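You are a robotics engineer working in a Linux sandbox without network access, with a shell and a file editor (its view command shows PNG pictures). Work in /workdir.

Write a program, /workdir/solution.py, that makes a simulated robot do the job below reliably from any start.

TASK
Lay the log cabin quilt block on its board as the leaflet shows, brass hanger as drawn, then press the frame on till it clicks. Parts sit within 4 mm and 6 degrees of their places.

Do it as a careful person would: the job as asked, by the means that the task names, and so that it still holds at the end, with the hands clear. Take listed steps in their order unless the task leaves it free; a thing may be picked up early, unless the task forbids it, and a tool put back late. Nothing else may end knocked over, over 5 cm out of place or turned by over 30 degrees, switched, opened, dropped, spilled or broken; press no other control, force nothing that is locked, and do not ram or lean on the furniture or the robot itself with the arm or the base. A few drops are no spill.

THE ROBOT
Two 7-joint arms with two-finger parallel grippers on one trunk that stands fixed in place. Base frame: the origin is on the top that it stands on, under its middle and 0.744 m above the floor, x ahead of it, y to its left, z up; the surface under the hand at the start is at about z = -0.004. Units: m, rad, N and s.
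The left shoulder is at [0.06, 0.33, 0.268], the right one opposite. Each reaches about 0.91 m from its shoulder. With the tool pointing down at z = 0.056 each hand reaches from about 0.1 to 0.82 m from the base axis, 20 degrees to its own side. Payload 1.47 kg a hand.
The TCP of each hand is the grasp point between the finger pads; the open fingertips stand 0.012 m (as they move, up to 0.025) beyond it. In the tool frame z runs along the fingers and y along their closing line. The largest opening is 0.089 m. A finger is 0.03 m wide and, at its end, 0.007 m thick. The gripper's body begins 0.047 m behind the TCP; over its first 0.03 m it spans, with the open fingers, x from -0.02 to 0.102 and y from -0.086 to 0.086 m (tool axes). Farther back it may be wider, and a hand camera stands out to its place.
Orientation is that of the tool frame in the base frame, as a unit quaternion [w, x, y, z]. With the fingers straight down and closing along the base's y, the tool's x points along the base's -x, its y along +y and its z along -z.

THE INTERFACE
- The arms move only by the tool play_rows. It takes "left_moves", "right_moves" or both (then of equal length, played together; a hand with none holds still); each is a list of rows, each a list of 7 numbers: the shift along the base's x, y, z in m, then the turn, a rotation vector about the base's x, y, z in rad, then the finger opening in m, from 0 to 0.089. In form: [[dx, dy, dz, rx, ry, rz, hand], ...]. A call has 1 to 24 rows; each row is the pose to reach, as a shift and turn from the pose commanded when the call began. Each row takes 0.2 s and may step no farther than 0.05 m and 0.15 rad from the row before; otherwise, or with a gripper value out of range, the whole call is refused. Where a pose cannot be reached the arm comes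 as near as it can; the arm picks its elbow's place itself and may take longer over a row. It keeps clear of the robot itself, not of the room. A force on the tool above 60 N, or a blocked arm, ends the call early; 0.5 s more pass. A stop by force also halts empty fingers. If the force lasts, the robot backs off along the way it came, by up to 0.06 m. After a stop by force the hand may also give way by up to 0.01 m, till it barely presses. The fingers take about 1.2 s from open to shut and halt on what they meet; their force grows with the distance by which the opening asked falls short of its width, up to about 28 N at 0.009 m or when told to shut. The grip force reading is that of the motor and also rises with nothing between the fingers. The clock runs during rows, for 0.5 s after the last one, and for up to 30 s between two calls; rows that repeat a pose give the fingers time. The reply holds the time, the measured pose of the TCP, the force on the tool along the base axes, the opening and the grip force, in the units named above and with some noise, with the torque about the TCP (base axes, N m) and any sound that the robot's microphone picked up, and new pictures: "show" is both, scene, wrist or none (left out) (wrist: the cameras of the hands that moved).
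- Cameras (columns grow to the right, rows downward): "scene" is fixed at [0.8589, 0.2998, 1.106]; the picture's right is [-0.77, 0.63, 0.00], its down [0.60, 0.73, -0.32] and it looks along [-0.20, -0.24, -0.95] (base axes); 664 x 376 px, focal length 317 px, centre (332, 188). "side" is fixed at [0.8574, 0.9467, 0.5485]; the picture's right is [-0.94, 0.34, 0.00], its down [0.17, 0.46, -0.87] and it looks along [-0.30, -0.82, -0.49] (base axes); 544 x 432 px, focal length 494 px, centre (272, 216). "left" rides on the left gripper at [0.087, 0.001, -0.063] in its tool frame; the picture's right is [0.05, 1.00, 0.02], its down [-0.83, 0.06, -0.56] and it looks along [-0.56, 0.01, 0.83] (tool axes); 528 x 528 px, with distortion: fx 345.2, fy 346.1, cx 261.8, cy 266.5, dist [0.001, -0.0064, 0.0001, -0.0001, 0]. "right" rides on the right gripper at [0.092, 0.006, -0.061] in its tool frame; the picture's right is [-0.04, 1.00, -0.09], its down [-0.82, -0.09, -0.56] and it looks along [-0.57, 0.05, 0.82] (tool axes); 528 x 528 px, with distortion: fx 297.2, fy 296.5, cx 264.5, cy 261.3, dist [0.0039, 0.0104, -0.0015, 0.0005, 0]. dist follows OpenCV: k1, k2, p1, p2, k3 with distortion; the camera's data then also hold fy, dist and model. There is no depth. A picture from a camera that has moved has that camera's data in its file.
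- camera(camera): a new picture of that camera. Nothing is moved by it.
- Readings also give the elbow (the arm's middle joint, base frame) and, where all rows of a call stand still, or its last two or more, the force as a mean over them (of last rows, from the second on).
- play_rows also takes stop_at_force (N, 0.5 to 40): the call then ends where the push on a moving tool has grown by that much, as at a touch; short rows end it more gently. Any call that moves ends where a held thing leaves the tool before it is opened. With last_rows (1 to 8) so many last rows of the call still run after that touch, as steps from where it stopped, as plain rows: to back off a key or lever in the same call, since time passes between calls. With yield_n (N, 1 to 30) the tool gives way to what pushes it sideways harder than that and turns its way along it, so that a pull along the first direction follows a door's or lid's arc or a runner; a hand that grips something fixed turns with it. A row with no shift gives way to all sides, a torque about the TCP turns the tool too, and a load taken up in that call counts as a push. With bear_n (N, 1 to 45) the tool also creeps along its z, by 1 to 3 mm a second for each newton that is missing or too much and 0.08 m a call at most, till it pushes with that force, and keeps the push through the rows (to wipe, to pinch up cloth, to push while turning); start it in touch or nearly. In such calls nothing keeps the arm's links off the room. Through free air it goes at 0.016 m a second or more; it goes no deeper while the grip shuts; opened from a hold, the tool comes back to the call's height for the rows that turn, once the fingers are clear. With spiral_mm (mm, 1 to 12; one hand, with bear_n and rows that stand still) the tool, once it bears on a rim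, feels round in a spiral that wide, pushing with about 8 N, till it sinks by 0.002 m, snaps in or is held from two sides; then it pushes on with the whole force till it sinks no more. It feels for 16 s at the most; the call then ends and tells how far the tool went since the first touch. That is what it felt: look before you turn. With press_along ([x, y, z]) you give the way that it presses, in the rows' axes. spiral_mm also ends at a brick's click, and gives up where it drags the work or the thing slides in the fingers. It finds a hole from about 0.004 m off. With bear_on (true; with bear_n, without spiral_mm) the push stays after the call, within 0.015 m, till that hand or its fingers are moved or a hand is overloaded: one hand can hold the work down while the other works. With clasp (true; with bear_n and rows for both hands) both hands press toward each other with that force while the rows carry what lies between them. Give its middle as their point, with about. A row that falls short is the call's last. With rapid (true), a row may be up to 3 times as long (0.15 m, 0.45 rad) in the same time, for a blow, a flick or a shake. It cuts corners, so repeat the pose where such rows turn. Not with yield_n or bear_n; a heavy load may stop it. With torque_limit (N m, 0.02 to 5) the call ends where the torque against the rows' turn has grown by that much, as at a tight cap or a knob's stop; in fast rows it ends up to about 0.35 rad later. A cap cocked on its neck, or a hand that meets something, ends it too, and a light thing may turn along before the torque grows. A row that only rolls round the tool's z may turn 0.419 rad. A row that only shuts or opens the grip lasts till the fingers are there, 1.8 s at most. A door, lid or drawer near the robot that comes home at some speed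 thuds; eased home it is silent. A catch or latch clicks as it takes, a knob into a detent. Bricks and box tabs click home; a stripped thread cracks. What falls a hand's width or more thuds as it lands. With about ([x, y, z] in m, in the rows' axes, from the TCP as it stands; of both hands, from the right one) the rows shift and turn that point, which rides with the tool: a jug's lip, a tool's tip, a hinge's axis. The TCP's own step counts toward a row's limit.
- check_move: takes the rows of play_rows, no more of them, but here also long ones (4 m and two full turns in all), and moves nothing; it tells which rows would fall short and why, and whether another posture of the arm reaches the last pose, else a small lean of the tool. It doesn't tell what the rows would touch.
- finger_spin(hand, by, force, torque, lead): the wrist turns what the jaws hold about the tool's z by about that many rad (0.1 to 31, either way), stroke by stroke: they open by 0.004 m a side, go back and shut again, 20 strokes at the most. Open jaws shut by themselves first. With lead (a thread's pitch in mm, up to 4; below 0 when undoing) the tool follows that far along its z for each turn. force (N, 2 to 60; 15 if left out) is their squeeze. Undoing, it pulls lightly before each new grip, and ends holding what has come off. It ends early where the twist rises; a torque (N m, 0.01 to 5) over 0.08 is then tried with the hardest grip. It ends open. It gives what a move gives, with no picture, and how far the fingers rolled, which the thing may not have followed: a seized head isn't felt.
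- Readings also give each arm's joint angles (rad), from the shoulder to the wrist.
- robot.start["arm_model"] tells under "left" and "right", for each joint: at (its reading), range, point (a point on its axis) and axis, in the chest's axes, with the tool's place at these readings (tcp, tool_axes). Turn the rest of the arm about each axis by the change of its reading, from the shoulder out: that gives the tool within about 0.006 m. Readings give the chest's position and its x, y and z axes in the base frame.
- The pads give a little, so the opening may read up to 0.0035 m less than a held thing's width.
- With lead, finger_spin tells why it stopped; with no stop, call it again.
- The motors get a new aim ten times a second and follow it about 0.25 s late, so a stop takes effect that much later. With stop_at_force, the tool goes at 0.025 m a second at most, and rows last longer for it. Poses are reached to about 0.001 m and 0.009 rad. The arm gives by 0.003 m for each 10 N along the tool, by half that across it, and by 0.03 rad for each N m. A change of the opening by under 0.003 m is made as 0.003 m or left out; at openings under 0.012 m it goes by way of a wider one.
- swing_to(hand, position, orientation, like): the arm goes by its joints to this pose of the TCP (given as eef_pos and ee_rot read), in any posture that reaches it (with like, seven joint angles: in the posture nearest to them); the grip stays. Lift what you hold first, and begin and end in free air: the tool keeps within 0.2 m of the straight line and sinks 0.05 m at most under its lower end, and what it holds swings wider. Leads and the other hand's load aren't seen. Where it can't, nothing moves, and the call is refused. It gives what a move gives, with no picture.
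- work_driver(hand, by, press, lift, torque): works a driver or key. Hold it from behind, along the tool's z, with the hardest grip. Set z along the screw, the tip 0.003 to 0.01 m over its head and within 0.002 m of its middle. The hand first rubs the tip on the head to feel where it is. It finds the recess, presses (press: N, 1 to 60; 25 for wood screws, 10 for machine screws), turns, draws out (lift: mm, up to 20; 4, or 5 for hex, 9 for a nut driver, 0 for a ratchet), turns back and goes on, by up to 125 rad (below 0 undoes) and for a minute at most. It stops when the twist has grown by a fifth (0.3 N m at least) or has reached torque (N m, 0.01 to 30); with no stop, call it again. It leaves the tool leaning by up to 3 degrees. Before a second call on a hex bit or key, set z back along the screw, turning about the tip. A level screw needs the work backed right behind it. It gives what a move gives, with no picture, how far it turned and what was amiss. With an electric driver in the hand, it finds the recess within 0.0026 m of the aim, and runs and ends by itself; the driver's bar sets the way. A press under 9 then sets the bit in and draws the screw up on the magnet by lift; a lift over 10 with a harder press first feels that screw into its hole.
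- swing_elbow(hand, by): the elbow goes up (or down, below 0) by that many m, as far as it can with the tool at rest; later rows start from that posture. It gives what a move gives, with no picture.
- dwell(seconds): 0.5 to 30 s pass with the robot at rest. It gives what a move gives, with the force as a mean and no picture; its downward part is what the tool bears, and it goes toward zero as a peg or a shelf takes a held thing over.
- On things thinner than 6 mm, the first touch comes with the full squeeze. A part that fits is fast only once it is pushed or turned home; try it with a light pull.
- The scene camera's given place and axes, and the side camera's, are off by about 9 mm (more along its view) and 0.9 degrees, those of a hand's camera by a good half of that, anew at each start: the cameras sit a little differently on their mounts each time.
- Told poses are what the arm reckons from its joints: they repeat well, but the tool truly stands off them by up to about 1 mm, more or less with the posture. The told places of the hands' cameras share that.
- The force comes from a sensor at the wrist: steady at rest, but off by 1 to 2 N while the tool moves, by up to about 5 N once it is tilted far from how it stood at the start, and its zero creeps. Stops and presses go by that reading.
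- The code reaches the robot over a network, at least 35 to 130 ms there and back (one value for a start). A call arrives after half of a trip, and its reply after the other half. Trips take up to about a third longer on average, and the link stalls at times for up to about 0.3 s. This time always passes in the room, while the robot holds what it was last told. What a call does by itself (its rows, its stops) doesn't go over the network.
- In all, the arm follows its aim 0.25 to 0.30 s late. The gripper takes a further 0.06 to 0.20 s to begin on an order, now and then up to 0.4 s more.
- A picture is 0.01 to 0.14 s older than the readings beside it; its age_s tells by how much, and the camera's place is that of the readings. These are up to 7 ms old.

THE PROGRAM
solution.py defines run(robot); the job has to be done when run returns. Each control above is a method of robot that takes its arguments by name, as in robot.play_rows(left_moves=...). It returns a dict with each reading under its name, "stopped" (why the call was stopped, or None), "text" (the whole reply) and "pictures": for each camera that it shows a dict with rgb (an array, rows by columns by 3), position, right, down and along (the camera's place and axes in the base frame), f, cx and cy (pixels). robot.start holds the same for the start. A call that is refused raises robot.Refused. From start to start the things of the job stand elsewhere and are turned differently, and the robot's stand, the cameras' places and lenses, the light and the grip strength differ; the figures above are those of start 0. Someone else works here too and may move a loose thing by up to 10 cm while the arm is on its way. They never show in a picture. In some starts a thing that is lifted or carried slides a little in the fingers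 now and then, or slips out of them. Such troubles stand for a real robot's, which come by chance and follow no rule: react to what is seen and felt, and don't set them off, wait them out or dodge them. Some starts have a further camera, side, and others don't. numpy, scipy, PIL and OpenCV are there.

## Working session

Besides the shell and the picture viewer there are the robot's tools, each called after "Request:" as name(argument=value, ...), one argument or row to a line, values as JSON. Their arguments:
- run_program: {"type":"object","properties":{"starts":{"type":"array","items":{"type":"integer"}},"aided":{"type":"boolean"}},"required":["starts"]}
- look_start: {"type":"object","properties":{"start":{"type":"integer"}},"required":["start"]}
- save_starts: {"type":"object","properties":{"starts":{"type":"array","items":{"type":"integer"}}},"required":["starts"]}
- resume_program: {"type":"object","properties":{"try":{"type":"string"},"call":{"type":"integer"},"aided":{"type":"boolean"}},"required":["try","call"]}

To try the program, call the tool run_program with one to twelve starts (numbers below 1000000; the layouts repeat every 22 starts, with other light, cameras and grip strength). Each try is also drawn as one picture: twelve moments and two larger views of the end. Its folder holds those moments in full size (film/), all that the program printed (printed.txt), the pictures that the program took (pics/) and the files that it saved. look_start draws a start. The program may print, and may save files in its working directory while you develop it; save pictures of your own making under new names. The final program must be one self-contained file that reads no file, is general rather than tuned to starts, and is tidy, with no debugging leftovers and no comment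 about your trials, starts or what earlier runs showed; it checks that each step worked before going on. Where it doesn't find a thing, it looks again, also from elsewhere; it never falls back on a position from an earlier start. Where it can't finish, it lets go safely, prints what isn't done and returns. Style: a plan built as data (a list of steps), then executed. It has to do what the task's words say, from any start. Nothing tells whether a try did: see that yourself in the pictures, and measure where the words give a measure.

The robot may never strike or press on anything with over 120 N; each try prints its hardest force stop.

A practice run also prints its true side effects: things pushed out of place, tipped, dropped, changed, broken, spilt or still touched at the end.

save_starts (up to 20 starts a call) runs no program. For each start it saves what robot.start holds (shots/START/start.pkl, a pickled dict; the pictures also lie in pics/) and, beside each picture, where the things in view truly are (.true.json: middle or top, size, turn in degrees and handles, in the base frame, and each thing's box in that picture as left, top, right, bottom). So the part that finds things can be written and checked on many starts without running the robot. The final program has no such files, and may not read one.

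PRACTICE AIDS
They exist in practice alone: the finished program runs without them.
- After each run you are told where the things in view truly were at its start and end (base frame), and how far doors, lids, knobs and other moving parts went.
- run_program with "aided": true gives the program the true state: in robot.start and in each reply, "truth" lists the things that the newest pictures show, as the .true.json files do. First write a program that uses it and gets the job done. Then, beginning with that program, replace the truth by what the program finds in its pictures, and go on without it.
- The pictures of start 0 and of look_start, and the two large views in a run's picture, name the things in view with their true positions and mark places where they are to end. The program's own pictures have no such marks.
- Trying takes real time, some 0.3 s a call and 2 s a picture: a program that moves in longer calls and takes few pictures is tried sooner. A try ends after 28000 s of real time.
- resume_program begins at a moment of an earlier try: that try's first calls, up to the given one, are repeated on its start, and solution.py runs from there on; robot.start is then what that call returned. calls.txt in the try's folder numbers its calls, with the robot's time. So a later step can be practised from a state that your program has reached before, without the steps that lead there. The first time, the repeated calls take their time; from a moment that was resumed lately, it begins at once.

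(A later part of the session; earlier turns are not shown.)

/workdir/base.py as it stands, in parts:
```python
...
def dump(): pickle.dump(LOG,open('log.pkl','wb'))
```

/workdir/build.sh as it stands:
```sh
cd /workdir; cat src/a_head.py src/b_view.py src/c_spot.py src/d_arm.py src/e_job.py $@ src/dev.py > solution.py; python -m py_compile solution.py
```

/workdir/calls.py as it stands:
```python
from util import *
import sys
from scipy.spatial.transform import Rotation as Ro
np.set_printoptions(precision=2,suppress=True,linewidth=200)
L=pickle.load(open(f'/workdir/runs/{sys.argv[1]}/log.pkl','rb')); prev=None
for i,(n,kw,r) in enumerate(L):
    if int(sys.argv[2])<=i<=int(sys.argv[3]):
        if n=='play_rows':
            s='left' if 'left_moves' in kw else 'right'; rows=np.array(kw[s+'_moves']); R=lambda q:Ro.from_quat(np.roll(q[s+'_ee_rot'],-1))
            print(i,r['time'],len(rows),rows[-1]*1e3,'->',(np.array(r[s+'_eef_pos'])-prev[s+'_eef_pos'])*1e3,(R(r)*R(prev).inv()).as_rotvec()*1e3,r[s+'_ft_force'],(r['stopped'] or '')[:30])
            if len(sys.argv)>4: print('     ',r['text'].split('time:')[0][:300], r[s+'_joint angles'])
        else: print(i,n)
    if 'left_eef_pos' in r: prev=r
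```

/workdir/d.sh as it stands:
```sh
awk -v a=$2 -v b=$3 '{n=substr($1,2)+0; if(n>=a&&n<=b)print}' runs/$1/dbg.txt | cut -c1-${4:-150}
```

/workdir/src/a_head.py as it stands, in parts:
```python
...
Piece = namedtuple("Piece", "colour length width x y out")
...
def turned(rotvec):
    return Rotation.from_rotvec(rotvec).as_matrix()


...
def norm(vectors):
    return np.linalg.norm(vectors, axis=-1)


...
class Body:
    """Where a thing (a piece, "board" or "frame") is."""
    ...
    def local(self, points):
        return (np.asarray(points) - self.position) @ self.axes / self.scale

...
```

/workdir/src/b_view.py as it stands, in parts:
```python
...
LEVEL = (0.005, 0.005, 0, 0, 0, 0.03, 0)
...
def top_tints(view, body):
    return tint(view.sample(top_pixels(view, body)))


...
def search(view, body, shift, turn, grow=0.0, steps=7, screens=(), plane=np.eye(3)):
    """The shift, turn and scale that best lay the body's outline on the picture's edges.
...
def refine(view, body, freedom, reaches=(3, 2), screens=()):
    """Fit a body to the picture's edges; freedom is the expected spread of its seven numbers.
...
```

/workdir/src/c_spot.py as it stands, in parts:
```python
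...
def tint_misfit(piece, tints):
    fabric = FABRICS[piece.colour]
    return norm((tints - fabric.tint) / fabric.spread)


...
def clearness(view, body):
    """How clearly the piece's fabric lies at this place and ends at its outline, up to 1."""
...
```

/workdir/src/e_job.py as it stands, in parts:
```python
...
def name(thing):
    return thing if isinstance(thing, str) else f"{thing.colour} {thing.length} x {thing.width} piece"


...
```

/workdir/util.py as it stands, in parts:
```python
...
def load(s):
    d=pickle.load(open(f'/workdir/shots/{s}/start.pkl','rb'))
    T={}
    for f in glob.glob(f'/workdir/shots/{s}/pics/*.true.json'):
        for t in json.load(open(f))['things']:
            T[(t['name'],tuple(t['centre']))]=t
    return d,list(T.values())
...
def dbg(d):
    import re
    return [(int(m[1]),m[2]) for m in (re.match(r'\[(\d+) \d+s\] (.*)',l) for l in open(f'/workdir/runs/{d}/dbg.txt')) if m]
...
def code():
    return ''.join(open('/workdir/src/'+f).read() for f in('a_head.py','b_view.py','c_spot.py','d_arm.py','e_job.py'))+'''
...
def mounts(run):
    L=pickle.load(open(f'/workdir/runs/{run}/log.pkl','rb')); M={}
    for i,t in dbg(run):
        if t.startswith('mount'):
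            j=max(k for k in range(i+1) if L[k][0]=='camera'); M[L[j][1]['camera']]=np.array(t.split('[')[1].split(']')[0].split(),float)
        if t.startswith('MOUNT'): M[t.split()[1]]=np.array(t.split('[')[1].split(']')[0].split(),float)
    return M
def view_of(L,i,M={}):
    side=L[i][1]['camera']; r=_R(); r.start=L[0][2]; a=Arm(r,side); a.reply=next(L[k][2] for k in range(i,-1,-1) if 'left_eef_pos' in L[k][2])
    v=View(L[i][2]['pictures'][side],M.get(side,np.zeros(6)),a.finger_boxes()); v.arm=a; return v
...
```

```bash
cd /workdir && sh d.sh 020_start10 484 570 200; echo; sh d.sh 020_start7 215 260 260; python calls.py 020_start7 228 242
```

```text
[487 702s]    close left 0.74 [0.5213 0.6191 0.0037] [0.4964 0.7446 0.5924]
[491 709s]    top 0.25 0.13
[494 712s]    hover 0.51 -0.34 [-6.796  -6.5646  0.    ] 0.0081
[494 712s] Couldn't lay the cream 2 x 1 piece yet: it isn't under the fingers
[495 714s] LAY cream 2 x 1 piece
[497 719s]    close left 0.97 [0.5204 0.62   0.0025] [-0.8361  0.8866 -1.2116]
[501 729s]    top 1.25 -0.08
[504 732s]    hover 0.3 -0.28 [-8.1675  5.1184  0.    ] -0.0059
[504 732s] Couldn't lay the cream 2 x 1 piece yet: it isn't under the fingers
[505 734s] LAY cream 2 x 1 piece
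[507 735s]    close left 0.81 [0.5217 0.6194 0.0043] [ 1.2885 -0.5225  1.8214]
[511 743s]    top -0.65 -0.16
[514 746s]    hover 0.3 -0.22 [-7.6469  3.9287  0.    ] 0.0047
[514 746s] Couldn't lay the cream 2 x 1 piece yet: it isn't under the fingers
[515 748s] LAY cream 2 x 1 piece
[517 749s]    close left 0.76 [0.521  0.619  0.0039] [-0.7601 -0.4171 -0.3877]
[521 756s]    top -0.2 -0.09
[524 759s]    hover 0.34 -0.23 [-6.6629  5.6254  0.    ] 0.0402
[524 759s]      fabric 4.4
[531 770s]    room False
[540 785s] Couldn't lay the cream 2 x 1 piece yet: the fingers had no room beside it
[541 786s] LAY cream 2 x 1 piece
[543 792s]    close left 0.98 [0.5095 0.6192 0.0032] [-11.4993   0.1867  -0.7679]
[547 802s]    top 0.51 -0.15
[550 804s]    hover 0.3 -0.37 [-8.4729 -6.0361  0.    ] 0.0484
[550 804s]      fabric 5.1
[557 813s]    room True
[566 828s] Couldn't lay the cream 2 x 1 piece yet: the fingers had no room beside it
[567 830s] LAY cream 2 x 1 piece
[569 831s]    close left 0.78 [0.5231 0.62   0.0033] [13.6634  0.8053  0.177 ]

[215 332s]    close left 1.0 [0.6255 0.5048 0.0076] [ 0.1645 -0.9593 -1.4699]
[219 339s]    top 0.6 0.2
[222 342s]    hover 1.0 0.99 [ 0.1565 -0.0154  0.    ] -0.0002
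[225 346s]    gap 0.0208 0.0205 8.2
[226 346s]    held 0.89 [-0.0591 -0.1072 -0.1296] [ 0.     -0.001  -0.0024] [-0.6967  0.1121 25.2026]
[229 352s]      slip [0 0] 0.99 0.99
[229 352s]    board [1.0] [-0.529  -0.8854] -0.0036
[231 353s]      slip [0 0] 0.99 0.99
[231 353s]    board [0.87] [ 0.2675 -0.1531] 0.0006
[234 357s]    pushed [ 2.5 -1.9  0.7] 0.4
[236 361s]    down 8.41 [ 0.1 -0.7  0.6] [0.02 0.08 0.01] 0.17
[237 362s] Couldn't lay the blue 6 x 1 piece yet: the left arm didn't arrive (stopped in row 1 (left hand): the force on the tool passed its limit at 60 N (the readings are from after the stop); the commanded pose is now the measured one)
[241 372s]    put [0.3517 0.148  2.7658]
[243 375s] LAY blue 6 x 1 piece
[246 379s]    close left 1.0 [0.6266 0.5052 0.008 ] [ 0.8191  0.1609 -2.9528]
[250 386s]    top -0.03 -0.01
[253 389s]    hover 1.0 0.99 [-0.173  -0.1986  0.    ] 0.0013
[256 393s]    gap 0.0208 0.0205 8.0
[257 393s]    held 0.89 [-0.2662  0.2575 -0.0355] [-0.     -0.001  -0.0007] [-0.1878 -0.2694 25.3186]
[260 399s]      slip [0 0] 0.99 0.99
[260 399s]    board [1.0] [ 1.933  -0.7499] 0.0069
228 352.0 19 [ -36.91 -503.29    3.59  -14.28  -55.71 -486.62   13.5 ] -> [ -37.  -503.7    3.5] [ -13.7   -54.57 -488.8 ] [0.1, -0.5, 0.3] 
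229 camera
230 353.4 3 [22.54 40.23 -4.26  0.18 -0.1  -3.62 13.5 ] -> [22.8 40.7 -4.5] [ 0.04 -0.07 -2.43] [0.3, -0.4, 0.4] 
231 camera
232 354.4 1 [-0.2   0.29 -8.   -0.03  0.02  0.59 13.5 ] -> [-0.5  1.  -8.4] [0. 0. 0.] [0.2, -0.2, 0.2] 
233 355.4 2 [ 0.   0.  -7.5  0.   0.  -0.  13.5] -> [ 0.2 -0.7 -7. ] [0. 0. 0.] [0.7, -0.6, -0.1] 
234 357.2 6 [-4.84  2.61  0.   -0.    0.   -0.   13.5 ] -> [-3.9  2.1  1.3] [-2.92 -3.39 -0.03] [2.5, -1.9, 0.7] 
235 358.2 2 [ 1.76 -0.95  0.    0.   -0.    0.   13.5 ] -> [ 0.9 -0.4 -1.5] [2.92 3.39 0.03] [0.6, -0.5, 0.4] 
236 360.6 14 [  1.74  -0.94 -19.72  26.55  49.25  -0.    13.5 ] -> [ 1.7 -1.2 -8. ] [26.76 48.98  0.5 ] [0.1, -0.7, 0.6] stopped in row 9 (left hand): 
237 361.6 1 [ 0.  -0.   1.   0.   0.  -0.  13.5] -> [ 1.4 -1.6  4. ] [ -5.84 -15.04  -2.43] [-0.1, -1.1, 4.9] stopped in row 1 (left hand): 
238 363.2 5 [ 0.   0.  45.   0.   0.   0.  13.5] -> [-1.5  1.8 41.1] [ 7.78 14.55  2.45] [0.6, -0.2, 0.3] 
239 364.0 1 [ 0.  -0.   0.   0.  -0.   0.  13.5] -> [0. 0. 0.] [0. 0. 0.] [0.5, -0.2, 0.1] 
240 368.2 18 [ 16.42 462.15  -0.    -2.26   1.05 490.29  13.5 ] -> [ 16.3 462.4   0.1] [ -3.    -1.89 488.86] [0.4, -0.7, -0.1] 
241 372.5 18 [ -0.     0.   -68.86   0.     0.     0.    13.5 ] -> [  0.5  -0.1 -63.2] [0. 4. 2.] [-0.7, -1.1, 1.2] stopped in row 18 (left hand):
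242 373.9 3 [-0.   0.   0.   0.   0.   0.  25.5] -> [-0.1 -0.1  0.1] [-0. -2. -2.] [0.0, -0.5, 0.2] 
```

```bash
cd /workdir && cat calls.py fits.py t_pic.py util.py; python - <<'E'
import pickle,numpy as np
L=pickle.load(open('runs/020_start7/log.pkl','rb'))
for i in range(233,239):
    n,kw,r=L[i]
    print(i,n,{k:(np.array(v)[-1]*1e3).round(2).tolist() if 'moves' in k else v for k,v in kw.items()})
    print('   ',r['stopped'],r['left_eef_pos'],r['left_joint angles'],r['left_ft_force'],r['left_torque'],r['left_finger_gap'],r.get('heard'))
E
```

```text
from util import *
import sys
from scipy.spatial.transform import Rotation as Ro
np.set_printoptions(precision=2,suppress=True,linewidth=200)
L=pickle.load(open(f'/workdir/runs/{sys.argv[1]}/log.pkl','rb')); prev=None
for i,(n,kw,r) in enumerate(L):
    if int(sys.argv[2])<=i<=int(sys.argv[3]):
        if n=='play_rows':
            s='left' if 'left_moves' in kw else 'right'; rows=np.array(kw[s+'_moves']); R=lambda q:Ro.from_quat(np.roll(q[s+'_ee_rot'],-1))
            print(i,r['time'],len(rows),rows[-1]*1e3,'->',(np.array(r[s+'_eef_pos'])-prev[s+'_eef_pos'])*1e3,(R(r)*R(prev).inv()).as_rotvec()*1e3,r[s+'_ft_force'],(r['stopped'] or '')[:30])
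            if len(sys.argv)>4: print('     ',r['text'].split('time:')[0][:300], r[s+'_joint angles'])
        else: print(i,n)
    if 'left_eef_pos' in r: prev=r
"usage: fits.py run[:mountrun] i j k ... [run2 ...]  -> v/b.png"
from util import *
import sys
exec(code()); ims=[]
for a in sys.argv[1:]:
    if 'start' in a:
        run=a.split(':')[0]; L=loadlog(run); M=mounts(a.split(':')[-1]); F=pickle.load(open(f'runs/{run}/fits.pkl','rb')); continue
    i=int(a); v=view_of(L,i,M)
    B=[Body(f[1] if isinstance(f[1],str) else Piece(*f[1]),*f[2:5]) for f in F if f[0]==i]
    im=draw(v,B,outline); cv2.putText(im,f'{run} {i}',(2,520),0,.5,(255,255,255),1); ims.append(im)
save('b.png',grid(ims,min(3,len(ims))))
from util import *
import sys
ims=[]
for a in sys.argv[1:]:
    if 'start' in a: run=a; L=loadlog(run); continue
    im=list(L[int(a)][2]['pictures'].values())[0]['rgb'].copy(); cv2.putText(im,f'{run} {a}',(2,520),0,.5,(255,255,255),1); ims.append(im)
save('b.png',grid(ims,min(3,len(ims))))
import pickle,json,glob,cv2,numpy as np
def load(s):
    d=pickle.load(open(f'/workdir/shots/{s}/start.pkl','rb'))
    T={}
    for f in glob.glob(f'/workdir/shots/{s}/pics/*.true.json'):
        for t in json.load(open(f))['things']:
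            T[(t['name'],tuple(t['centre']))]=t
    return d,list(T.values())
def proj(p,X):
    X=np.asarray(X,float); R=np.array([p['right'],p['down'],p['along']])
    c=(X-p['position'])@R.T
    z=np.maximum(c[...,2],1e-3)
    x=c[...,0]/z;y=c[...,1]/z
    if 'dist' in p:
        k1,k2,p1,p2,k3=p['dist']; r=x*x+y*y; g=1+k1*r+k2*r*r+k3*r**3
        x,y=x*g+2*p1*x*y+p2*(r+2*x*x),y*g+p1*(r+2*y*y)+2*p2*x*y
    return np.stack([p['f']*x+p['cx'],p.get('fy',p['f'])*y+p['cy']],-1)
def rect(p,o,a,b,w,h,interp=cv2.INTER_CUBIC):
    j,i=np.meshgrid(np.arange(w),np.arange(h))
    X=np.asarray(o)+j[...,None]*np.asarray(a)+i[...,None]*np.asarray(b)
    uv=proj(p,X).astype(np.float32)
    return cv2.remap(p['rgb'],uv[...,0],uv[...,1],interp)
def grid(ims,n):
    ims=list(ims)
    while len(ims)%n: ims.append(np.zeros_like(ims[0]))
    return np.vstack([np.hstack(ims[i:i+n]) for i in range(0,len(ims),n)])
def save(name,im): cv2.imwrite('/workdir/v/'+name,np.ascontiguousarray(im[:,:,::-1]) if im.ndim==3 else im)
def truth(s):
    "pieces in PIECES order, board, frame, leaflet"
    T=json.load(open(f'/workdir/shots/{s}/pics/000_scene.true.json'))['things']
    P=[t for t in T if t['name'] in('hearth square','quilt strip')]
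    return P[::-1],{t['name']:t for t in load(s)[1]}
def loadlog(d):
    L=pickle.load(open(f'/workdir/runs/{d}/log.pkl','rb'))
    for n,kw,r in L:
        for p in (r.get('pictures') or {}).values(): p['rgb']=cv2.imdecode(p['rgb'],1)
    return L
def dbg(d):
    import re
    return [(int(m[1]),m[2]) for m in (re.match(r'\[(\d+) \d+s\] (.*)',l) for l in open(f'/workdir/runs/{d}/dbg.txt')) if m]
def draw(v,bodies,outline,col=(0,255,0),im=None,k=1):
    im=cv2.resize(v.picture['rgb'],None,fx=k,fy=k,interpolation=cv2.INTER_CUBIC) if im is None else im
    for b in bodies:
        for p in v.project(b.world(outline(v,b).point)): cv2.circle(im,tuple(np.round(((p+.5)*k-.5)*16).astype(int).tolist()),12,col,-1,cv2.LINE_AA,4)
    return im
def crop(im,p,r,size,label=''):
    c=cv2.resize(cv2.getRectSubPix(im,(2*r,2*r),tuple(map(float,p))),(size,size))
    for th,co in((3,(0,0,0)),(1,(255,255,255))): cv2.putText(c,label,(2,12),0,.4,co,th)
    return c
def code():
    return ''.join(open('/workdir/src/'+f).read() for f in('a_head.py','b_view.py','c_spot.py','d_arm.py','e_job.py'))+'''
np.set_printoptions(precision=4,suppress=True,linewidth=200)
class _R: pass
def mounts(run):
    L=pickle.load(open(f'/workdir/runs/{run}/log.pkl','rb')); M={}
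    for i,t in dbg(run):
        if t.startswith('mount'):
            j=max(k for k in range(i+1) if L[k][0]=='camera'); M[L[j][1]['camera']]=np.array(t.split('[')[1].split(']')[0].split(),float)
        if t.startswith('MOUNT'): M[t.split()[1]]=np.array(t.split('[')[1].split(']')[0].split(),float)
    return M
def view_of(L,i,M={}):
    side=L[i][1]['camera']; r=_R(); r.start=L[0][2]; a=Arm(r,side); a.reply=next(L[k][2] for k in range(i,-1,-1) if 'left_eef_pos' in L[k][2])
    v=View(L[i][2]['pictures'][side],M.get(side,np.zeros(6)),a.finger_boxes()); v.arm=a; return v
'''
233 play_rows {'left_moves': [0.0, 0.0, -7.5, 0.0, 0.0, -0.0, 13.5], 'stop_at_force': 3.0}
    None [0.6111, 0.0421, 0.0624] [0.33, 0.667, 0.185, 1.618, -0.155, 0.813, 0.084] [0.7, -0.6, -0.1] [0.09, 0.1, 0.01] 0.0208 None
234 play_rows {'left_moves': [-4.84, 2.61, 0.0, -0.0, 0.0, -0.0, 13.5], 'stop_at_force': 10.0}
    None [0.6072, 0.0442, 0.0637] [0.326, 0.649, 0.185, 1.646, -0.155, 0.799, 0.084] [2.5, -1.9, 0.7] [0.06, -0.02, -0.03] 0.0208 None
235 play_rows {'left_moves': [1.76, -0.95, 0.0, 0.0, -0.0, 0.0, 13.5]}
    None [0.6081, 0.0438, 0.0622] [0.328, 0.656, 0.185, 1.635, -0.154, 0.805, 0.084] [0.6, -0.5, 0.4] [-0.01, 0.0, 0.01] 0.0208 None
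236 play_rows {'left_moves': [1.74, -0.94, -19.72, 26.55, 49.25, -0.0, 13.5], 'stop_at_force': 3.0}
    stopped in row 9 (left hand): the force on the tool changed by as much as was asked; the commanded pose now lies on the row's line, as far along as the tool got [0.6098, 0.0426, 0.0542] [0.339, 0.712, 0.182, 1.55, -0.154, 0.892, 0.08] [0.1, -0.7, 0.6] [0.02, 0.08, 0.01] 0.0208 None
237 play_rows {'left_moves': [0.0, -0.0, 1.0, 0.0, 0.0, -0.0, 13.5]}
    stopped in row 1 (left hand): the force on the tool passed its limit at 60 N (the readings are from after the stop); the commanded pose is now the measured one [0.6112, 0.041, 0.0582] [0.337, 0.703, 0.183, 1.559, -0.154, 0.878, 0.08] [-0.1, -1.1, 4.9] [-0.1, -0.2, -0.07] 0.0208 None
238 play_rows {'left_moves': [0.0, 0.0, 45.0, 0.0, 0.0, 0.0, 13.5]}
    None [0.6097, 0.0428, 0.0993] [0.333, 0.644, 0.192, 1.525, -0.14, 0.983, 0.072] [0.6, -0.2, 0.3] [0.03, 0.09, 0.0] 0.0208 None
```

```bash
cd /workdir && python fits.py 020_start10 487 494 504 550; ls runs/020_start7 runs/020_start7/film | head -60
```

```text
runs/020_start7:
calls.txt
ck132.pkl
ck171.pkl
ck210.pkl
ck280.pkl
ck323.pkl
ck361.pkl
ck399.pkl
ck40.pkl
ck461.pkl
ck524.pkl
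ck56.pkl
ck567.pkl
ck629.pkl
ck668.pkl
ck682.pkl
ck726.pkl
ck743.pkl
ck749.pkl
ck94.pkl
dbg.txt
film
film.png
fits.pkl
log.pkl
pics
printed.txt
solution.py

runs/020_start7/film:
00_0s.png
01_35s.png
02_72s.png
03_126s.png
04_177s.png
05_248s.png
06_389s.png
07_535s.png
08_693s.png
09_812s.png
10_951s.png
11_1103s.png
```

View /workdir/v/b.png

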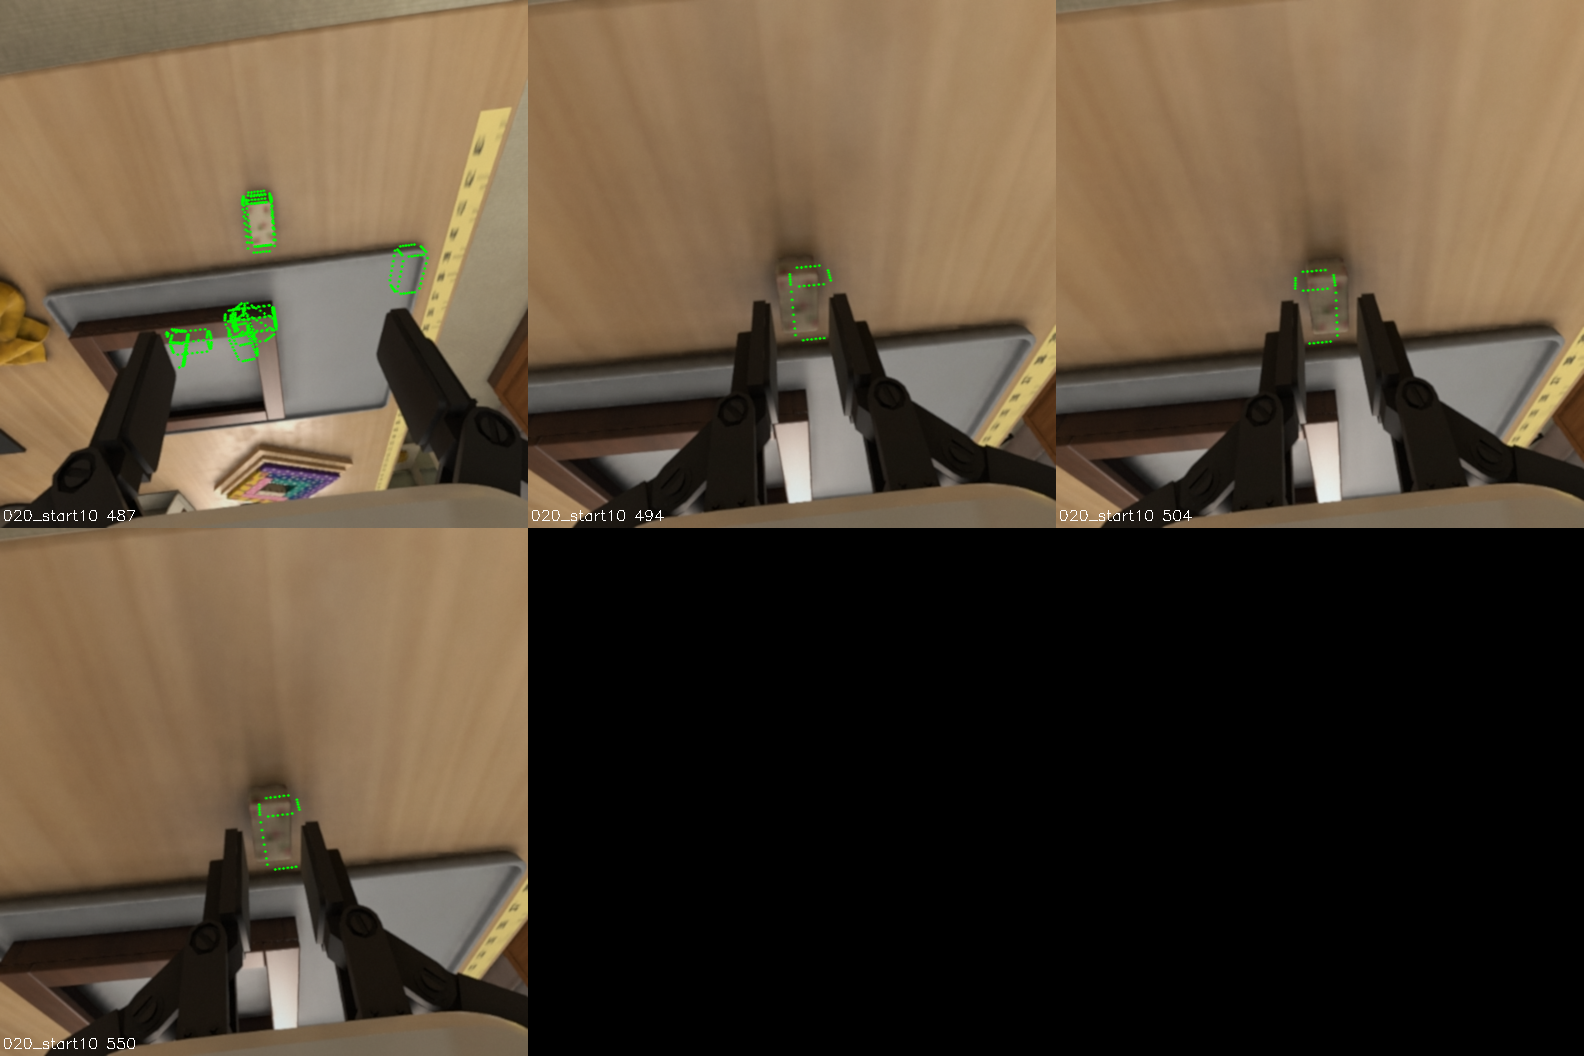

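```bash
cd /workdir && cat t_hov.py; grep -h " hover" runs/0{19,20}_*/dbg.txt | python -c "
import sys,re,numpy as np
np.set_printoptions(precision=2,suppress=True,linewidth=200)
A=np.array([[float(x) for x in re.findall(r'-?\d+\.?\d*(?:e-?\d+)?',l.split('hover')[1])] for l in sys.stdin])
print(len(A)); g=A[A[:,1]>.3]
print(np.percentile(abs(g),[1,5,25,50,75,90,95,99,100],axis=0))
print(A[(A[:,1]<.7)|(abs(A[:,2])>2.5)|(abs(A[:,3])>1.5)])
"
```

```text
from util import *
import sys,time
exec(code())
rng=np.random.default_rng(0); rows=[]; bad=[]
for run in sys.argv[1:]:
    L=loadlog(run); M=mounts(run); D=dbg(run); s=float([t for i,t in D if t.startswith('mount')][-1].split(']')[-1].split()[0]); piece=None
    for i,t in D:
        if t.startswith('LAY'): piece=next(p for p in PIECES if name(p)==t[4:])
        k=t.split()[0]
        if k in('hover','held') and L[i][0]=='camera':
            v=view_of(L,i,M); T=v.arm.pose
            tr=min([x for x in L[i][2]['truth'] if x['name'] in('quilt strip','hearth square')],key=lambda x:norm(np.array(x['centre'])-T.position-T.axes[:,2]*.03))
            yaw=heading(T.axes[:,0]); ax=turned(Z*yaw) if k=='hover' else T.axes@np.diag([1.,-1,-1])
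            true=Body(piece,np.array(tr['centre']),ax,s)
            if k=='held': true=replace(true,position=true.position+T.axes[:,2]*(.0253-(true.position-T.position)@T.axes[:,2]))
            out=[]
            for dx in(-.005,0,.005):
                b0=true.nudged(np.r_[dx,rng.normal()*.0007,0,0,0,0,0])
                b=search(v,b0,.008,.02 if k=='hover' else 0,steps=8,plane=ax); b,q=refine(v,b,LEVEL if k=='hover' else IN_GRIP)
                out.append([*true.local(b.position)[:2]*1e3,q])
            out=np.array(out); c=clearness(v,b)
            wrong=[refine(v,search(v,true.nudged(np.r_[dx,0,0,0,0,0,0]),.008,0,steps=8,plane=ax),LEVEL) for dx in(-.02,.02)]
            w=[(round(q,2),round(clearness(v,x),2)) for x,q in wrong]
            rows.append([k=='hover',*out[1],c,np.ptp(out[:,0]),max(x[0] for x in w),max(x[1] for x in w)])
            if abs(out[:,:2]).max()>1.8 or out[:,2].min()<.45: print(run,i,k,name(piece),out.round(1).tolist(),round(c,2),w); bad.append(cv2.resize(draw(v,[b],outline,k=2)[200:1056,200:856],None,fx=.5,fy=.5,interpolation=cv2.INTER_AREA))
rows=np.array(rows)
for h in(1,0): print(np.percentile(rows[rows[:,0]==h,1:],[0,5,50,95,100],axis=0).round(2))
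if bad: save('a.png',grid(bad[:15],5))
273
[[0.34 0.37 0.01 0.   0.   0.  ]
 [0.55 0.56 0.04 0.02 0.   0.  ]
 [0.67 0.76 0.19 0.11 0.   0.  ]
 [0.86 0.9  0.44 0.23 0.   0.  ]
 [0.94 0.97 0.79 0.42 0.   0.  ]
 [1.   0.99 1.19 0.7  0.   0.01]
 [1.   1.   1.42 1.   0.   0.01]
 [1.   1.   2.28 1.82 0.   0.02]
 [1.   1.   2.79 4.49 0.   0.03]]
[[  0.96   0.68   0.52  -0.01   0.     0.  ]
 [  0.56   0.49   0.94   0.11   0.     0.  ]
 [  0.89   0.58   1.21   0.31   0.     0.01]
 [  0.86   0.67   1.13   0.14   0.    -0.  ]
 [  0.61   0.61   1.33   0.03   0.     0.  ]
 [  0.93   0.57   1.16  -0.31   0.     0.02]
 [  0.94   1.    -0.6    1.54   0.    -0.  ]
 [  0.94   0.99  -0.4    2.29   0.     0.  ]
 [  0.67   0.91   2.79  -0.27   0.     0.01]
 [  0.76   0.81  -0.54   1.72   0.     0.  ]
 [  0.38   0.76  -0.45  -1.94   0.    -0.01]
 [  0.34   0.16   1.19   0.62   0.     0.03]
 [  0.89   0.56   1.03   0.21   0.     0.  ]
 [  0.78   0.61   0.04   0.45   0.     0.01]
 [  0.89   0.55   0.49   0.02   0.     0.  ]
 [  0.67   0.63   1.     0.23   0.     0.  ]
 [  0.72   0.66   0.64   1.05   0.    -0.  ]
 [  0.78   0.54  -2.02   1.3    0.    -0.01]
 [  0.93   0.67  -0.28   0.48   0.    -0.  ]
 [  0.66   0.66  -0.43   0.54   0.    -0.  ]
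 [  0.64   0.61  -0.07  -0.     0.    -0.  ]
 [  1.     0.36   0.5    0.01   0.    -0.  ]
 [  0.01  -1.59 -11.75   3.55   0.    -0.03]
 [  0.94   0.63   0.42   0.18   0.     0.  ]
 [  0.86   0.48   1.04   0.26   0.    -0.02]
 [  0.52   0.52  -0.17   0.58   0.     0.  ]
 [  0.61   0.34   0.5    0.02   0.    -0.  ]
 [  0.86   0.9    2.61  -0.54   0.    -0.  ]
 [  0.67   0.47  -0.46   0.49   0.    -0.  ]
 [  0.34   0.48  -0.64  -0.51   0.     0.01]
 [  0.72   0.99  -2.6    0.32   0.    -0.01]
 [  0.51  -0.34  -6.8   -6.56   0.     0.01]
 [  0.3   -0.28  -8.17   5.12   0.    -0.01]
 [  0.3   -0.22  -7.65   3.93   0.     0.  ]
 [  0.34  -0.23  -6.66   5.63   0.     0.04]
 [  0.3   -0.37  -8.47  -6.04   0.     0.05]
 [  0.3   -0.28  -7.93   5.47   0.     0.03]
 [  0.3   -0.27  -8.12   5.35   0.     0.02]
 [  0.44  -0.33  -8.65   6.36   0.    -0.  ]
 [  0.3   -0.15  -7.77   6.22   0.     0.01]
 [  0.22  -0.33  -8.76  -4.74   0.    -0.  ]
 [  0.3   -0.35 -10.54  -7.61   0.     0.03]
 [  0.15  -0.26 -10.07  -4.29   0.    -0.02]
 [  0.96   0.56   0.4    0.12   0.    -0.  ]
 [  1.     0.64   0.33   0.02   0.     0.  ]
 [  1.     0.6    0.48  -0.14   0.     0.  ]
 [  0.86   0.58  -0.14   0.33   0.     0.  ]
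 [  0.94   0.62   0.72   0.17   0.    -0.  ]
 [  0.01  -1.62  -2.2    3.95   0.     0.  ]
 [  0.28   0.67   0.13  -0.17   0.     0.  ]
 [  0.95   0.53   0.49   0.18   0.    -0.  ]
 [  0.72   0.68  -0.18   0.4    0.     0.  ]
 [  0.94   0.67   0.67  -0.1    0.    -0.  ]
 [  0.34   0.34   0.45  -0.41   0.     0.  ]
 [  0.94   0.65   0.55   0.06   0.    -0.  ]
 [  0.67   0.65   1.01  -0.36   0.     0.  ]
 [  0.65   0.65   0.96  -0.21   0.    -0.01]
 [  0.94   0.59   0.03  -0.31   0.     0.  ]
 [  0.95   0.63  -0.2   -0.11   0.     0.  ]
 [  0.56   0.65  -0.07  -0.06   0.     0.01]
 [  0.67   0.57   1.26  -0.29   0.     0.01]
 [  0.67   0.6    1.41   0.23   0.     0.01]
 [  0.94   0.67  -0.24  -0.2    0.     0.01]
 [  0.34   0.37   0.84  -4.49   0.    -0.  ]
 [  0.36  -0.2   -9.73   5.88   0.     0.04]
 [  0.67   0.28  -0.26  -5.39   0.     0.  ]
 [  0.72   0.99  -0.26   1.7    0.    -0.  ]
 [  0.67   0.67  -0.3   -0.1    0.     0.  ]]
```

```bash
cd /workdir && cat > t_hov2.py <<'E'
from util import *
import sys,re
exec(code())
rows=[]
for run in sys.argv[1:]:
    run=run.split('/')[-1]
    L=pickle.load(open(f'runs/{run}/log.pkl','rb')); M=mounts(run); D=dbg(run); F=pickle.load(open(f'runs/{run}/fits.pkl','rb'))
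    for i,t in D:
        if t.split()[0]=='hover':
            f=[f for f in F if f[0]==i][-1]
            if f[1]=='frame': continue
            for p in L[i][2]['pictures'].values(): p['rgb']=cv2.imdecode(p['rgb'],1)
            x=[float(x) for x in re.findall(r'-?\d+\.?\d*(?:e-?\d+)?',t)]
            after=Body(Piece(*f[1]),*f[2:5]); ax=after.axes@turned(-Z*x[5])
            b0=replace(after,axes=ax,position=after.position-ax@np.array(x[2:5])*1e-3*after.scale)
            v=view_of(L,i,M)
            tr=min([x for x in L[i][2]['truth'] if x['name'] in('quilt strip','hearth square')],key=lambda x:norm(np.array(x['centre'])-b0.position))
            C=[(b0,0),refine(v,b0,LEVEL),refine(v,search(v,b0,.008,.02,steps=8),LEVEL)]
            rows.append((run,i,name(b0.thing),np.array([[*(b.local(tr['centre'])[:2]*1e3),q,clearness(v,b),tint_misfit(b.thing,top_tints(v,b).mean(0))] for b,q in C])))
pickle.dump(rows,open('hov.pkl','wb'))
A=np.array([r[3] for r in rows]); print(len(A))
for k in range(3): print(np.percentile(abs(A[:,k,:2]),[50,90,99],axis=0).round(2).tolist())
for r in rows:
    if abs(r[3][:,0]).max()>2.2 or abs(r[3][:,1]).max()>1.6 or r[3][:,3].min()<.3: print(*r[:3],r[3].round(2).tolist())
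E
python t_hov2.py runs/019_* runs/020_*
```

```text
260
[[0.56, 0.44], [1.31, 1.11], [2.47, 1.99]]
[[0.45, 0.36], [1.19, 0.82], [2.91, 2.34]]
[[0.45, 0.35], [1.33, 0.92], [10.27, 7.84]]
019_start0 723 cream 2 x 1 piece [[1.27, -0.26, 0.0, 0.27, 5.2], [0.39, -0.28, 0.83, 0.57, 5.12], [-0.1, -0.28, 0.61, 0.61, 5.13]]
019_start0 771 cream 2 x 1 piece [[1.59, -0.15, 0.0, 0.2, 5.37], [0.44, 0.17, 0.89, 0.57, 5.3], [0.36, 0.17, 0.93, 0.57, 5.3]]
019_start1 342 purple 8 x 1 piece [[-0.48, 1.62, 0.0, 0.83, 1.58], [-0.12, 0.76, 0.33, 0.96, 1.38], [-0.04, -0.71, 0.94, 0.99, 1.47]]
019_start18 646 pink 4 x 1 piece [[2.32, 0.29, 0.0, 0.63, 1.87], [2.87, 0.56, 0.56, 0.47, 1.9], [-0.5, 0.58, 0.67, 0.9, 1.71]]
019_start18 901 red 2 x 2 piece [[0.77, 1.82, 0.0, 0.8, 4.26], [1.36, 2.81, 0.72, 0.58, 4.19], [1.28, 0.09, 0.76, 0.81, 4.39]]
019_start18 924 red 2 x 2 piece [[0.64, -1.74, 0.0, 0.67, 4.48], [0.25, -2.02, 0.57, 0.63, 4.51], [1.05, 0.23, 0.38, 0.76, 4.37]]
019_start19 309 blue 5 x 1 piece [[-2.21, -0.71, 0.0, 0.79, 2.32], [-2.97, -0.45, 0.72, 0.77, 2.3], [-0.4, -0.54, 0.94, 0.83, 2.31]]
019_start5 206 yellow 6 x 1 piece [[0.28, -1.68, 0.0, 0.96, 2.5], [0.22, -1.33, 1.0, 0.97, 2.5], [0.22, -1.33, 1.0, 0.97, 2.5]]
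019_start5 292 blue 5 x 1 piece [[2.01, 0.47, 0.0, 0.15, 1.78], [1.29, 0.78, 0.56, 0.16, 1.82], [2.06, -0.24, 0.39, 0.13, 1.76]]
019_start5 685 cream 2 x 1 piece [[-0.89, 2.23, 0.0, 0.49, 5.04], [-0.47, 1.85, 0.36, 0.52, 5.09], [1.06, 0.92, 0.78, 0.54, 5.24]]
019_start8 504 teal 4 x 1 piece [[-8.92, 78.66, 0.0, -1.6, 5.52], [-9.34, 78.81, 0.03, -1.62, 5.53], [0.72, 74.83, 0.0, -1.59, 5.53]]
020_start1 491 teal 4 x 1 piece [[2.24, -0.36, 0.0, 0.58, 2.1], [2.87, -0.03, 0.72, 0.49, 2.09], [-0.44, 0.15, 0.82, 0.9, 2.22]]
020_start10 494 cream 2 x 1 piece [[1.01, 1.28, 0.0, 0.0, 4.87], [1.02, 1.23, 0.72, 0.0, 4.87], [7.76, 7.83, 0.38, -0.35, 5.08]]
020_start10 504 cream 2 x 1 piece [[0.02, -0.58, 0.0, 0.05, 4.68], [1.0, 0.61, 0.83, -0.06, 4.68], [8.13, -5.62, 0.3, -0.28, 4.76]]
020_start10 514 cream 2 x 1 piece [[0.62, 0.72, 0.0, 0.04, 4.45], [0.92, 0.46, 0.78, 0.04, 4.45], [8.16, -3.21, 0.3, -0.22, 4.63]]
020_start10 524 cream 2 x 1 piece [[1.02, 0.98, 0.0, 0.11, 4.3], [0.83, 1.43, 0.83, 0.05, 4.31], [7.42, -4.91, 0.34, -0.23, 4.44]]
020_start10 550 cream 2 x 1 piece [[-0.2, 0.49, 0.0, -0.02, 4.98], [0.78, 1.23, 0.78, -0.04, 4.97], [8.54, 6.13, 0.3, -0.37, 5.12]]
020_start10 576 cream 2 x 1 piece [[1.04, 1.15, 0.0, 0.04, 4.55], [0.51, 1.49, 0.67, 0.03, 4.56], [8.73, -4.54, 0.3, -0.28, 4.69]]
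020_start10 602 cream 2 x 1 piece [[1.09, 0.91, 0.0, 0.07, 4.49], [1.35, 1.39, 0.89, 0.01, 4.49], [9.03, -4.64, 0.3, -0.27, 4.6]]
020_start10 628 cream 2 x 1 piece [[-0.14, 1.23, 0.0, -0.05, 4.93], [0.56, 1.21, 0.78, -0.07, 4.91], [8.47, -5.05, 0.44, -0.33, 4.99]]
020_start10 654 cream 2 x 1 piece [[1.29, 0.78, 0.0, 0.06, 4.16], [0.82, 0.82, 0.83, 0.1, 4.17], [8.89, -5.45, 0.15, -0.14, 4.31]]
020_start10 680 cream 2 x 1 piece [[1.52, 1.81, 0.0, -0.02, 4.71], [1.34, 1.31, 0.78, -0.02, 4.71], [10.17, 6.61, 0.22, -0.33, 4.78]]
020_start10 706 cream 2 x 1 piece [[-0.69, 0.54, 0.0, -0.04, 4.69], [1.2, 1.58, 0.78, -0.04, 4.66], [9.99, 7.85, 0.3, -0.35, 4.73]]
020_start10 732 cream 2 x 1 piece [[1.22, 1.04, 0.0, -0.01, 4.72], [1.39, 0.81, 0.72, -0.01, 4.72], [11.11, 5.57, 0.15, -0.26, 4.78]]
020_start2 138 purple 7 x 1 piece [[-27.78, -17.71, 0.0, -0.39, 5.28], [-28.79, -17.67, 0.06, -0.43, 5.28], [-25.56, -21.61, 0.01, -1.62, 6.05]]
020_start4 557 red 2 x 2 piece [[0.24, 1.66, 0.0, 0.78, 4.04], [0.65, 0.95, 0.81, 0.77, 4.12], [0.65, 0.95, 0.81, 0.77, 4.12]]
020_start6 492 cream 2 x 1 piece [[2.68, -0.53, 0.0, 0.82, 4.03], [1.79, -0.52, 0.83, 0.87, 4.02], [1.77, -0.52, 0.79, 0.87, 4.02]]
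020_start9 525 cream 2 x 1 piece [[0.53, -1.1, 0.0, 0.81, 2.73], [-0.01, -0.69, 0.89, 0.81, 2.73], [-0.29, 3.39, 0.34, 0.37, 2.52]]
020_start9 549 cream 2 x 1 piece [[0.84, 0.07, 0.0, 0.9, 2.62], [0.07, -0.12, 0.78, 0.91, 2.62], [10.41, -6.18, 0.34, -0.2, 2.19]]
020_start9 559 cream 2 x 1 piece [[0.49, -0.04, 0.0, 0.91, 2.79], [0.58, 0.17, 0.93, 0.9, 2.79], [0.72, 5.37, 0.67, 0.28, 2.55]]
020_start9 616 red 2 x 2 piece [[0.58, 1.29, 0.0, 0.86, 3.34], [0.84, 1.88, 0.5, 0.78, 3.23], [0.89, -0.44, 0.72, 0.99, 3.46]]
```

```bash
cd /workdir && cat tr.py; python tr.py 020_start7 226 262 6; sh d.sh 020_start7 260 280; python t_pic.py 020_start7 226 229 231 260 262 280
```

```text
"tr.py RUN i j : true offsets of laid pieces from their snug seats (along, outward, up, yaw, tilt), when they change"
from util import *
import sys
exec(code())
run=sys.argv[1]; L=pickle.load(open(f'runs/{run}/log.pkl','rb')); F=pickle.load(open(f'runs/{run}/fits.pkl','rb')); j=Bench.__new__(Bench); last={}
for i in range(int(sys.argv[2]),min(len(L),int(sys.argv[3])+1)):
    f=[f for f in F if f[0]==i and f[1]=='board' and f[5]>.4]
    if not f: continue
    f=max(f,key=lambda f:f[5]); j.board=Body(*f[1:5]); out=[]
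    T=[t for t in L[i][2]['truth'] if t['name'] in('quilt strip','hearth square')]
    for p in PIECES:
        s=j.seat(p); o=j.board.axes@(p.out if any(p.out) else Y)
        for t in T:
            d=np.array(t['centre'])-s.position
            if norm(d)<.012: out.append(f"{p.colour[:2]}{p.length}({d@np.cross(Z,o)*1e3:.0f},{d@o*1e3:.0f}"+(f",z{d[2]*1e3:.0f}" if abs(d[2])>.0014 else '')+(f",T{t['tilt']}" if t['tilt'] else '')+')')
    b=[np.array(t['centre'])-j.board.world([0,.012,0]) for t in L[i][2]['truth'] if t['name']=='backing board']
    print(i,(j.board.position[:2]*1e3).round(1),b and (b[0][:2]*1e3).round(1),*out[-int(sys.argv[4]) if len(sys.argv)>4 else 0:])
229 [586.3  -1.3] [-0.3 -0.7] pu8(-1,-1) pu7(-0,-0) ye7(-1,1) ye6(1,-0)
231 [586.1  -1. ] [-0.1 -0.9] pu8(-1,-1) pu7(-1,-0) ye7(-0,1) ye6(1,-1)
260 [584.7   0.6] [-0.8 -0.5] pu8(1,-0) pu7(0,-0) ye7(-1,-1) ye6(-0,-2)
262 [584.4   0.9] [-0.5 -0.9] pu8(0,-0) pu7(0,0) ye7(-1,-0) ye6(-0,-2)
[260 399s]      slip [0 0] 0.99 0.99
[260 399s]    board [1.0] [ 1.933  -0.7499] 0.0069
[262 400s]      slip [0 0] 0.99 0.99
[262 400s]    board [0.97] [ 0.4325 -0.1282] -0.0002
[265 404s]    pushed [ 2.1 -2.6  0.1] -0.21
[267 407s]    down 8.0 [ 0.1 -0.7  0.3] [0.08 0.06 0.  ] 0.45
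[274 416s]    felt -0.12
[280 422s]    board [0.86, 0.86] [-0.0523 -0.3071] 0.0003
[280 422s]    laid 0.5 [0.4288 0.0214] 0.0012
[280 422s]      fabric 1.2
[280 422s] LAY blue 5 x 1 piece
```

View /workdir/v/b.png

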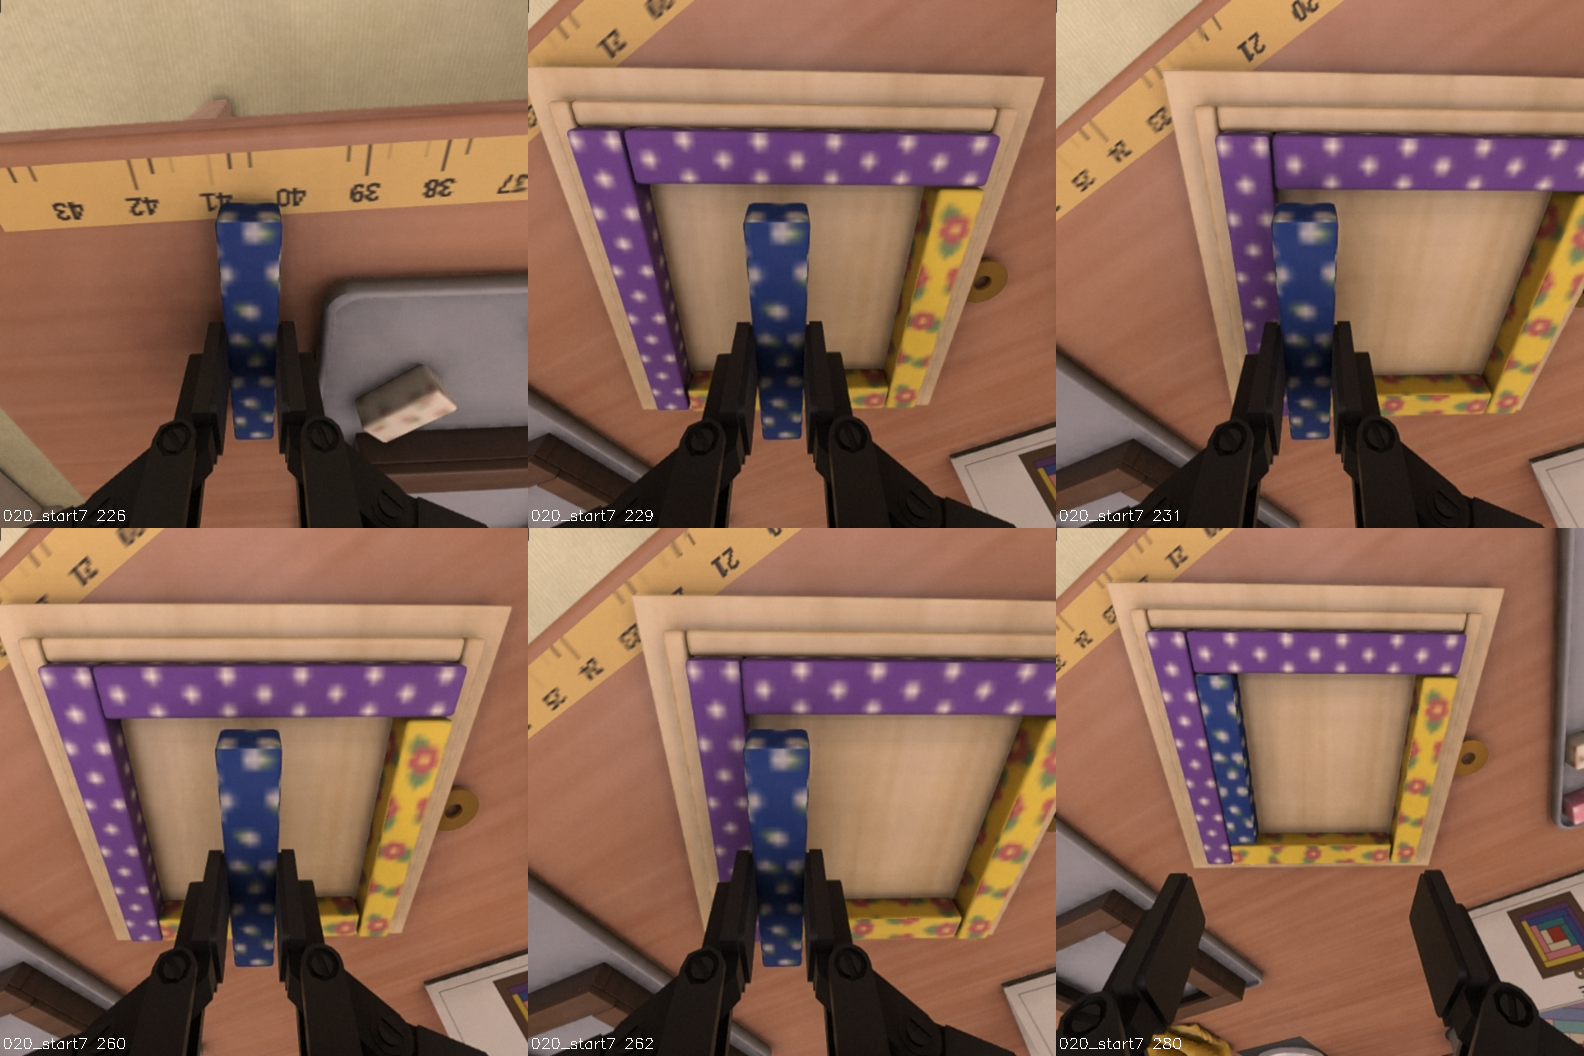

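```bash
cd /workdir && cat > src/x_diag.py <<'E'

def run(robot):
    print(robot.start["stopped"], robot.start["left_eef_pos"], robot.start["left_ft_force"], robot.start["left_torque"])
    r = robot.camera(camera="left")
    for t in r["truth"]:
        if t["name"] in ("quilt strip", "backing board"): print(t)
    r = robot.dwell(seconds=1)
    print(r["left_eef_pos"], r["left_ft_force"], r["left_torque"])
    raise SystemExit
E
sh build.sh src/x_diag.py
```

```text
(no output)
```

Request:
resume_program(
  try="020_start7",
  call=237,
  aided=true,
)

```text
start 7: the program ran to its end; ended at 363 s after 2 calls; force stops 1, the hardest at 60 N; side effects: block is still touched; picture: runs/021_start7/film.png
truly, at the start (base frame, m): hearth square middle [0.603, -0.382, 0.012], turned 99.0 degrees; quilt strip middle [0.586, 0.43, 0.012], turned 136.0 degrees; quilt strip middle [0.501, -0.196, 0.012], turned -93.0 degrees; quilt strip middle [0.625, 0.345, 0.012], turned 61.0 degrees; quilt strip middle [0.46, -0.337, 0.012], turned -99.0 degrees; quilt strip middle [0.68, -0.246, 0.012], turned -101.0 degrees; quilt strip middle [0.45, -0.213, 0.012], turned -88.0 degrees; quilt strip middle [0.672, -0.366, 0.012], turned 87.0 degrees; quilt strip middle [0.626, 0.504, 0.008], turned 180.0 degrees; quilt strip middle [0.511, -0.329, 0.012], turned -92.0 degrees; quilt strip middle [0.578, 0.319, 0.012], turned 87.0 degrees; quilt strip middle [0.607, -0.257, 0.012], turned -99.0 degrees; quilt strip middle [0.561, -0.318, 0.012], turned -98.0 degrees; block frame middle [0.443, 0.337, 0.015], turned -88.0 degrees; strip tray middle [0.561, -0.293, 0.005], turned 84.0 degrees; backing board middle [0.578, -0.014, 0.01], turned 151.0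 degrees
truly, at the end (base frame, m): hearth square middle [0.603, -0.382, 0.012], turned 99.0 degrees; quilt strip middle [0.586, 0.43, 0.012], turned 136.0 degrees; quilt strip middle [0.502, -0.196, 0.012], turned -93.0 degrees; quilt strip middle [0.625, 0.345, 0.012], turned 61.0 degrees; quilt strip middle [0.46, -0.337, 0.012], turned -99.0 degrees; quilt strip middle [0.68, -0.246, 0.012], turned -101.0 degrees; quilt strip middle [0.45, -0.213, 0.012], turned -88.0 degrees; quilt strip middle [0.672, -0.366, 0.012], turned 87.0 degrees; quilt strip middle [0.611, 0.041, 0.033], turned 152.0 degrees; quilt strip middle [0.521, 0.035, 0.021], turned -118.0 degrees; quilt strip middle [0.54, -0.06, 0.021], turned -28.0 degrees; quilt strip middle [0.645, -0.043, 0.021], turned -118.0 degrees; quilt strip middle [0.619, 0.066, 0.021], turned 152.0 degrees; block frame middle [0.443, 0.337, 0.015], turned -88.0 degrees; backing board middle [0.578, -0.011, 0.01], turned 152.0 degrees; frame tray middle [0.496, 0.339, 0.006], turned 92.0 degrees
MB 96 real 4 0 [2 363s] [0.6116, 0.0416, 0.0584] [0.0, -0.7, 4.8] [-0.11, -0.21, -0.0
```

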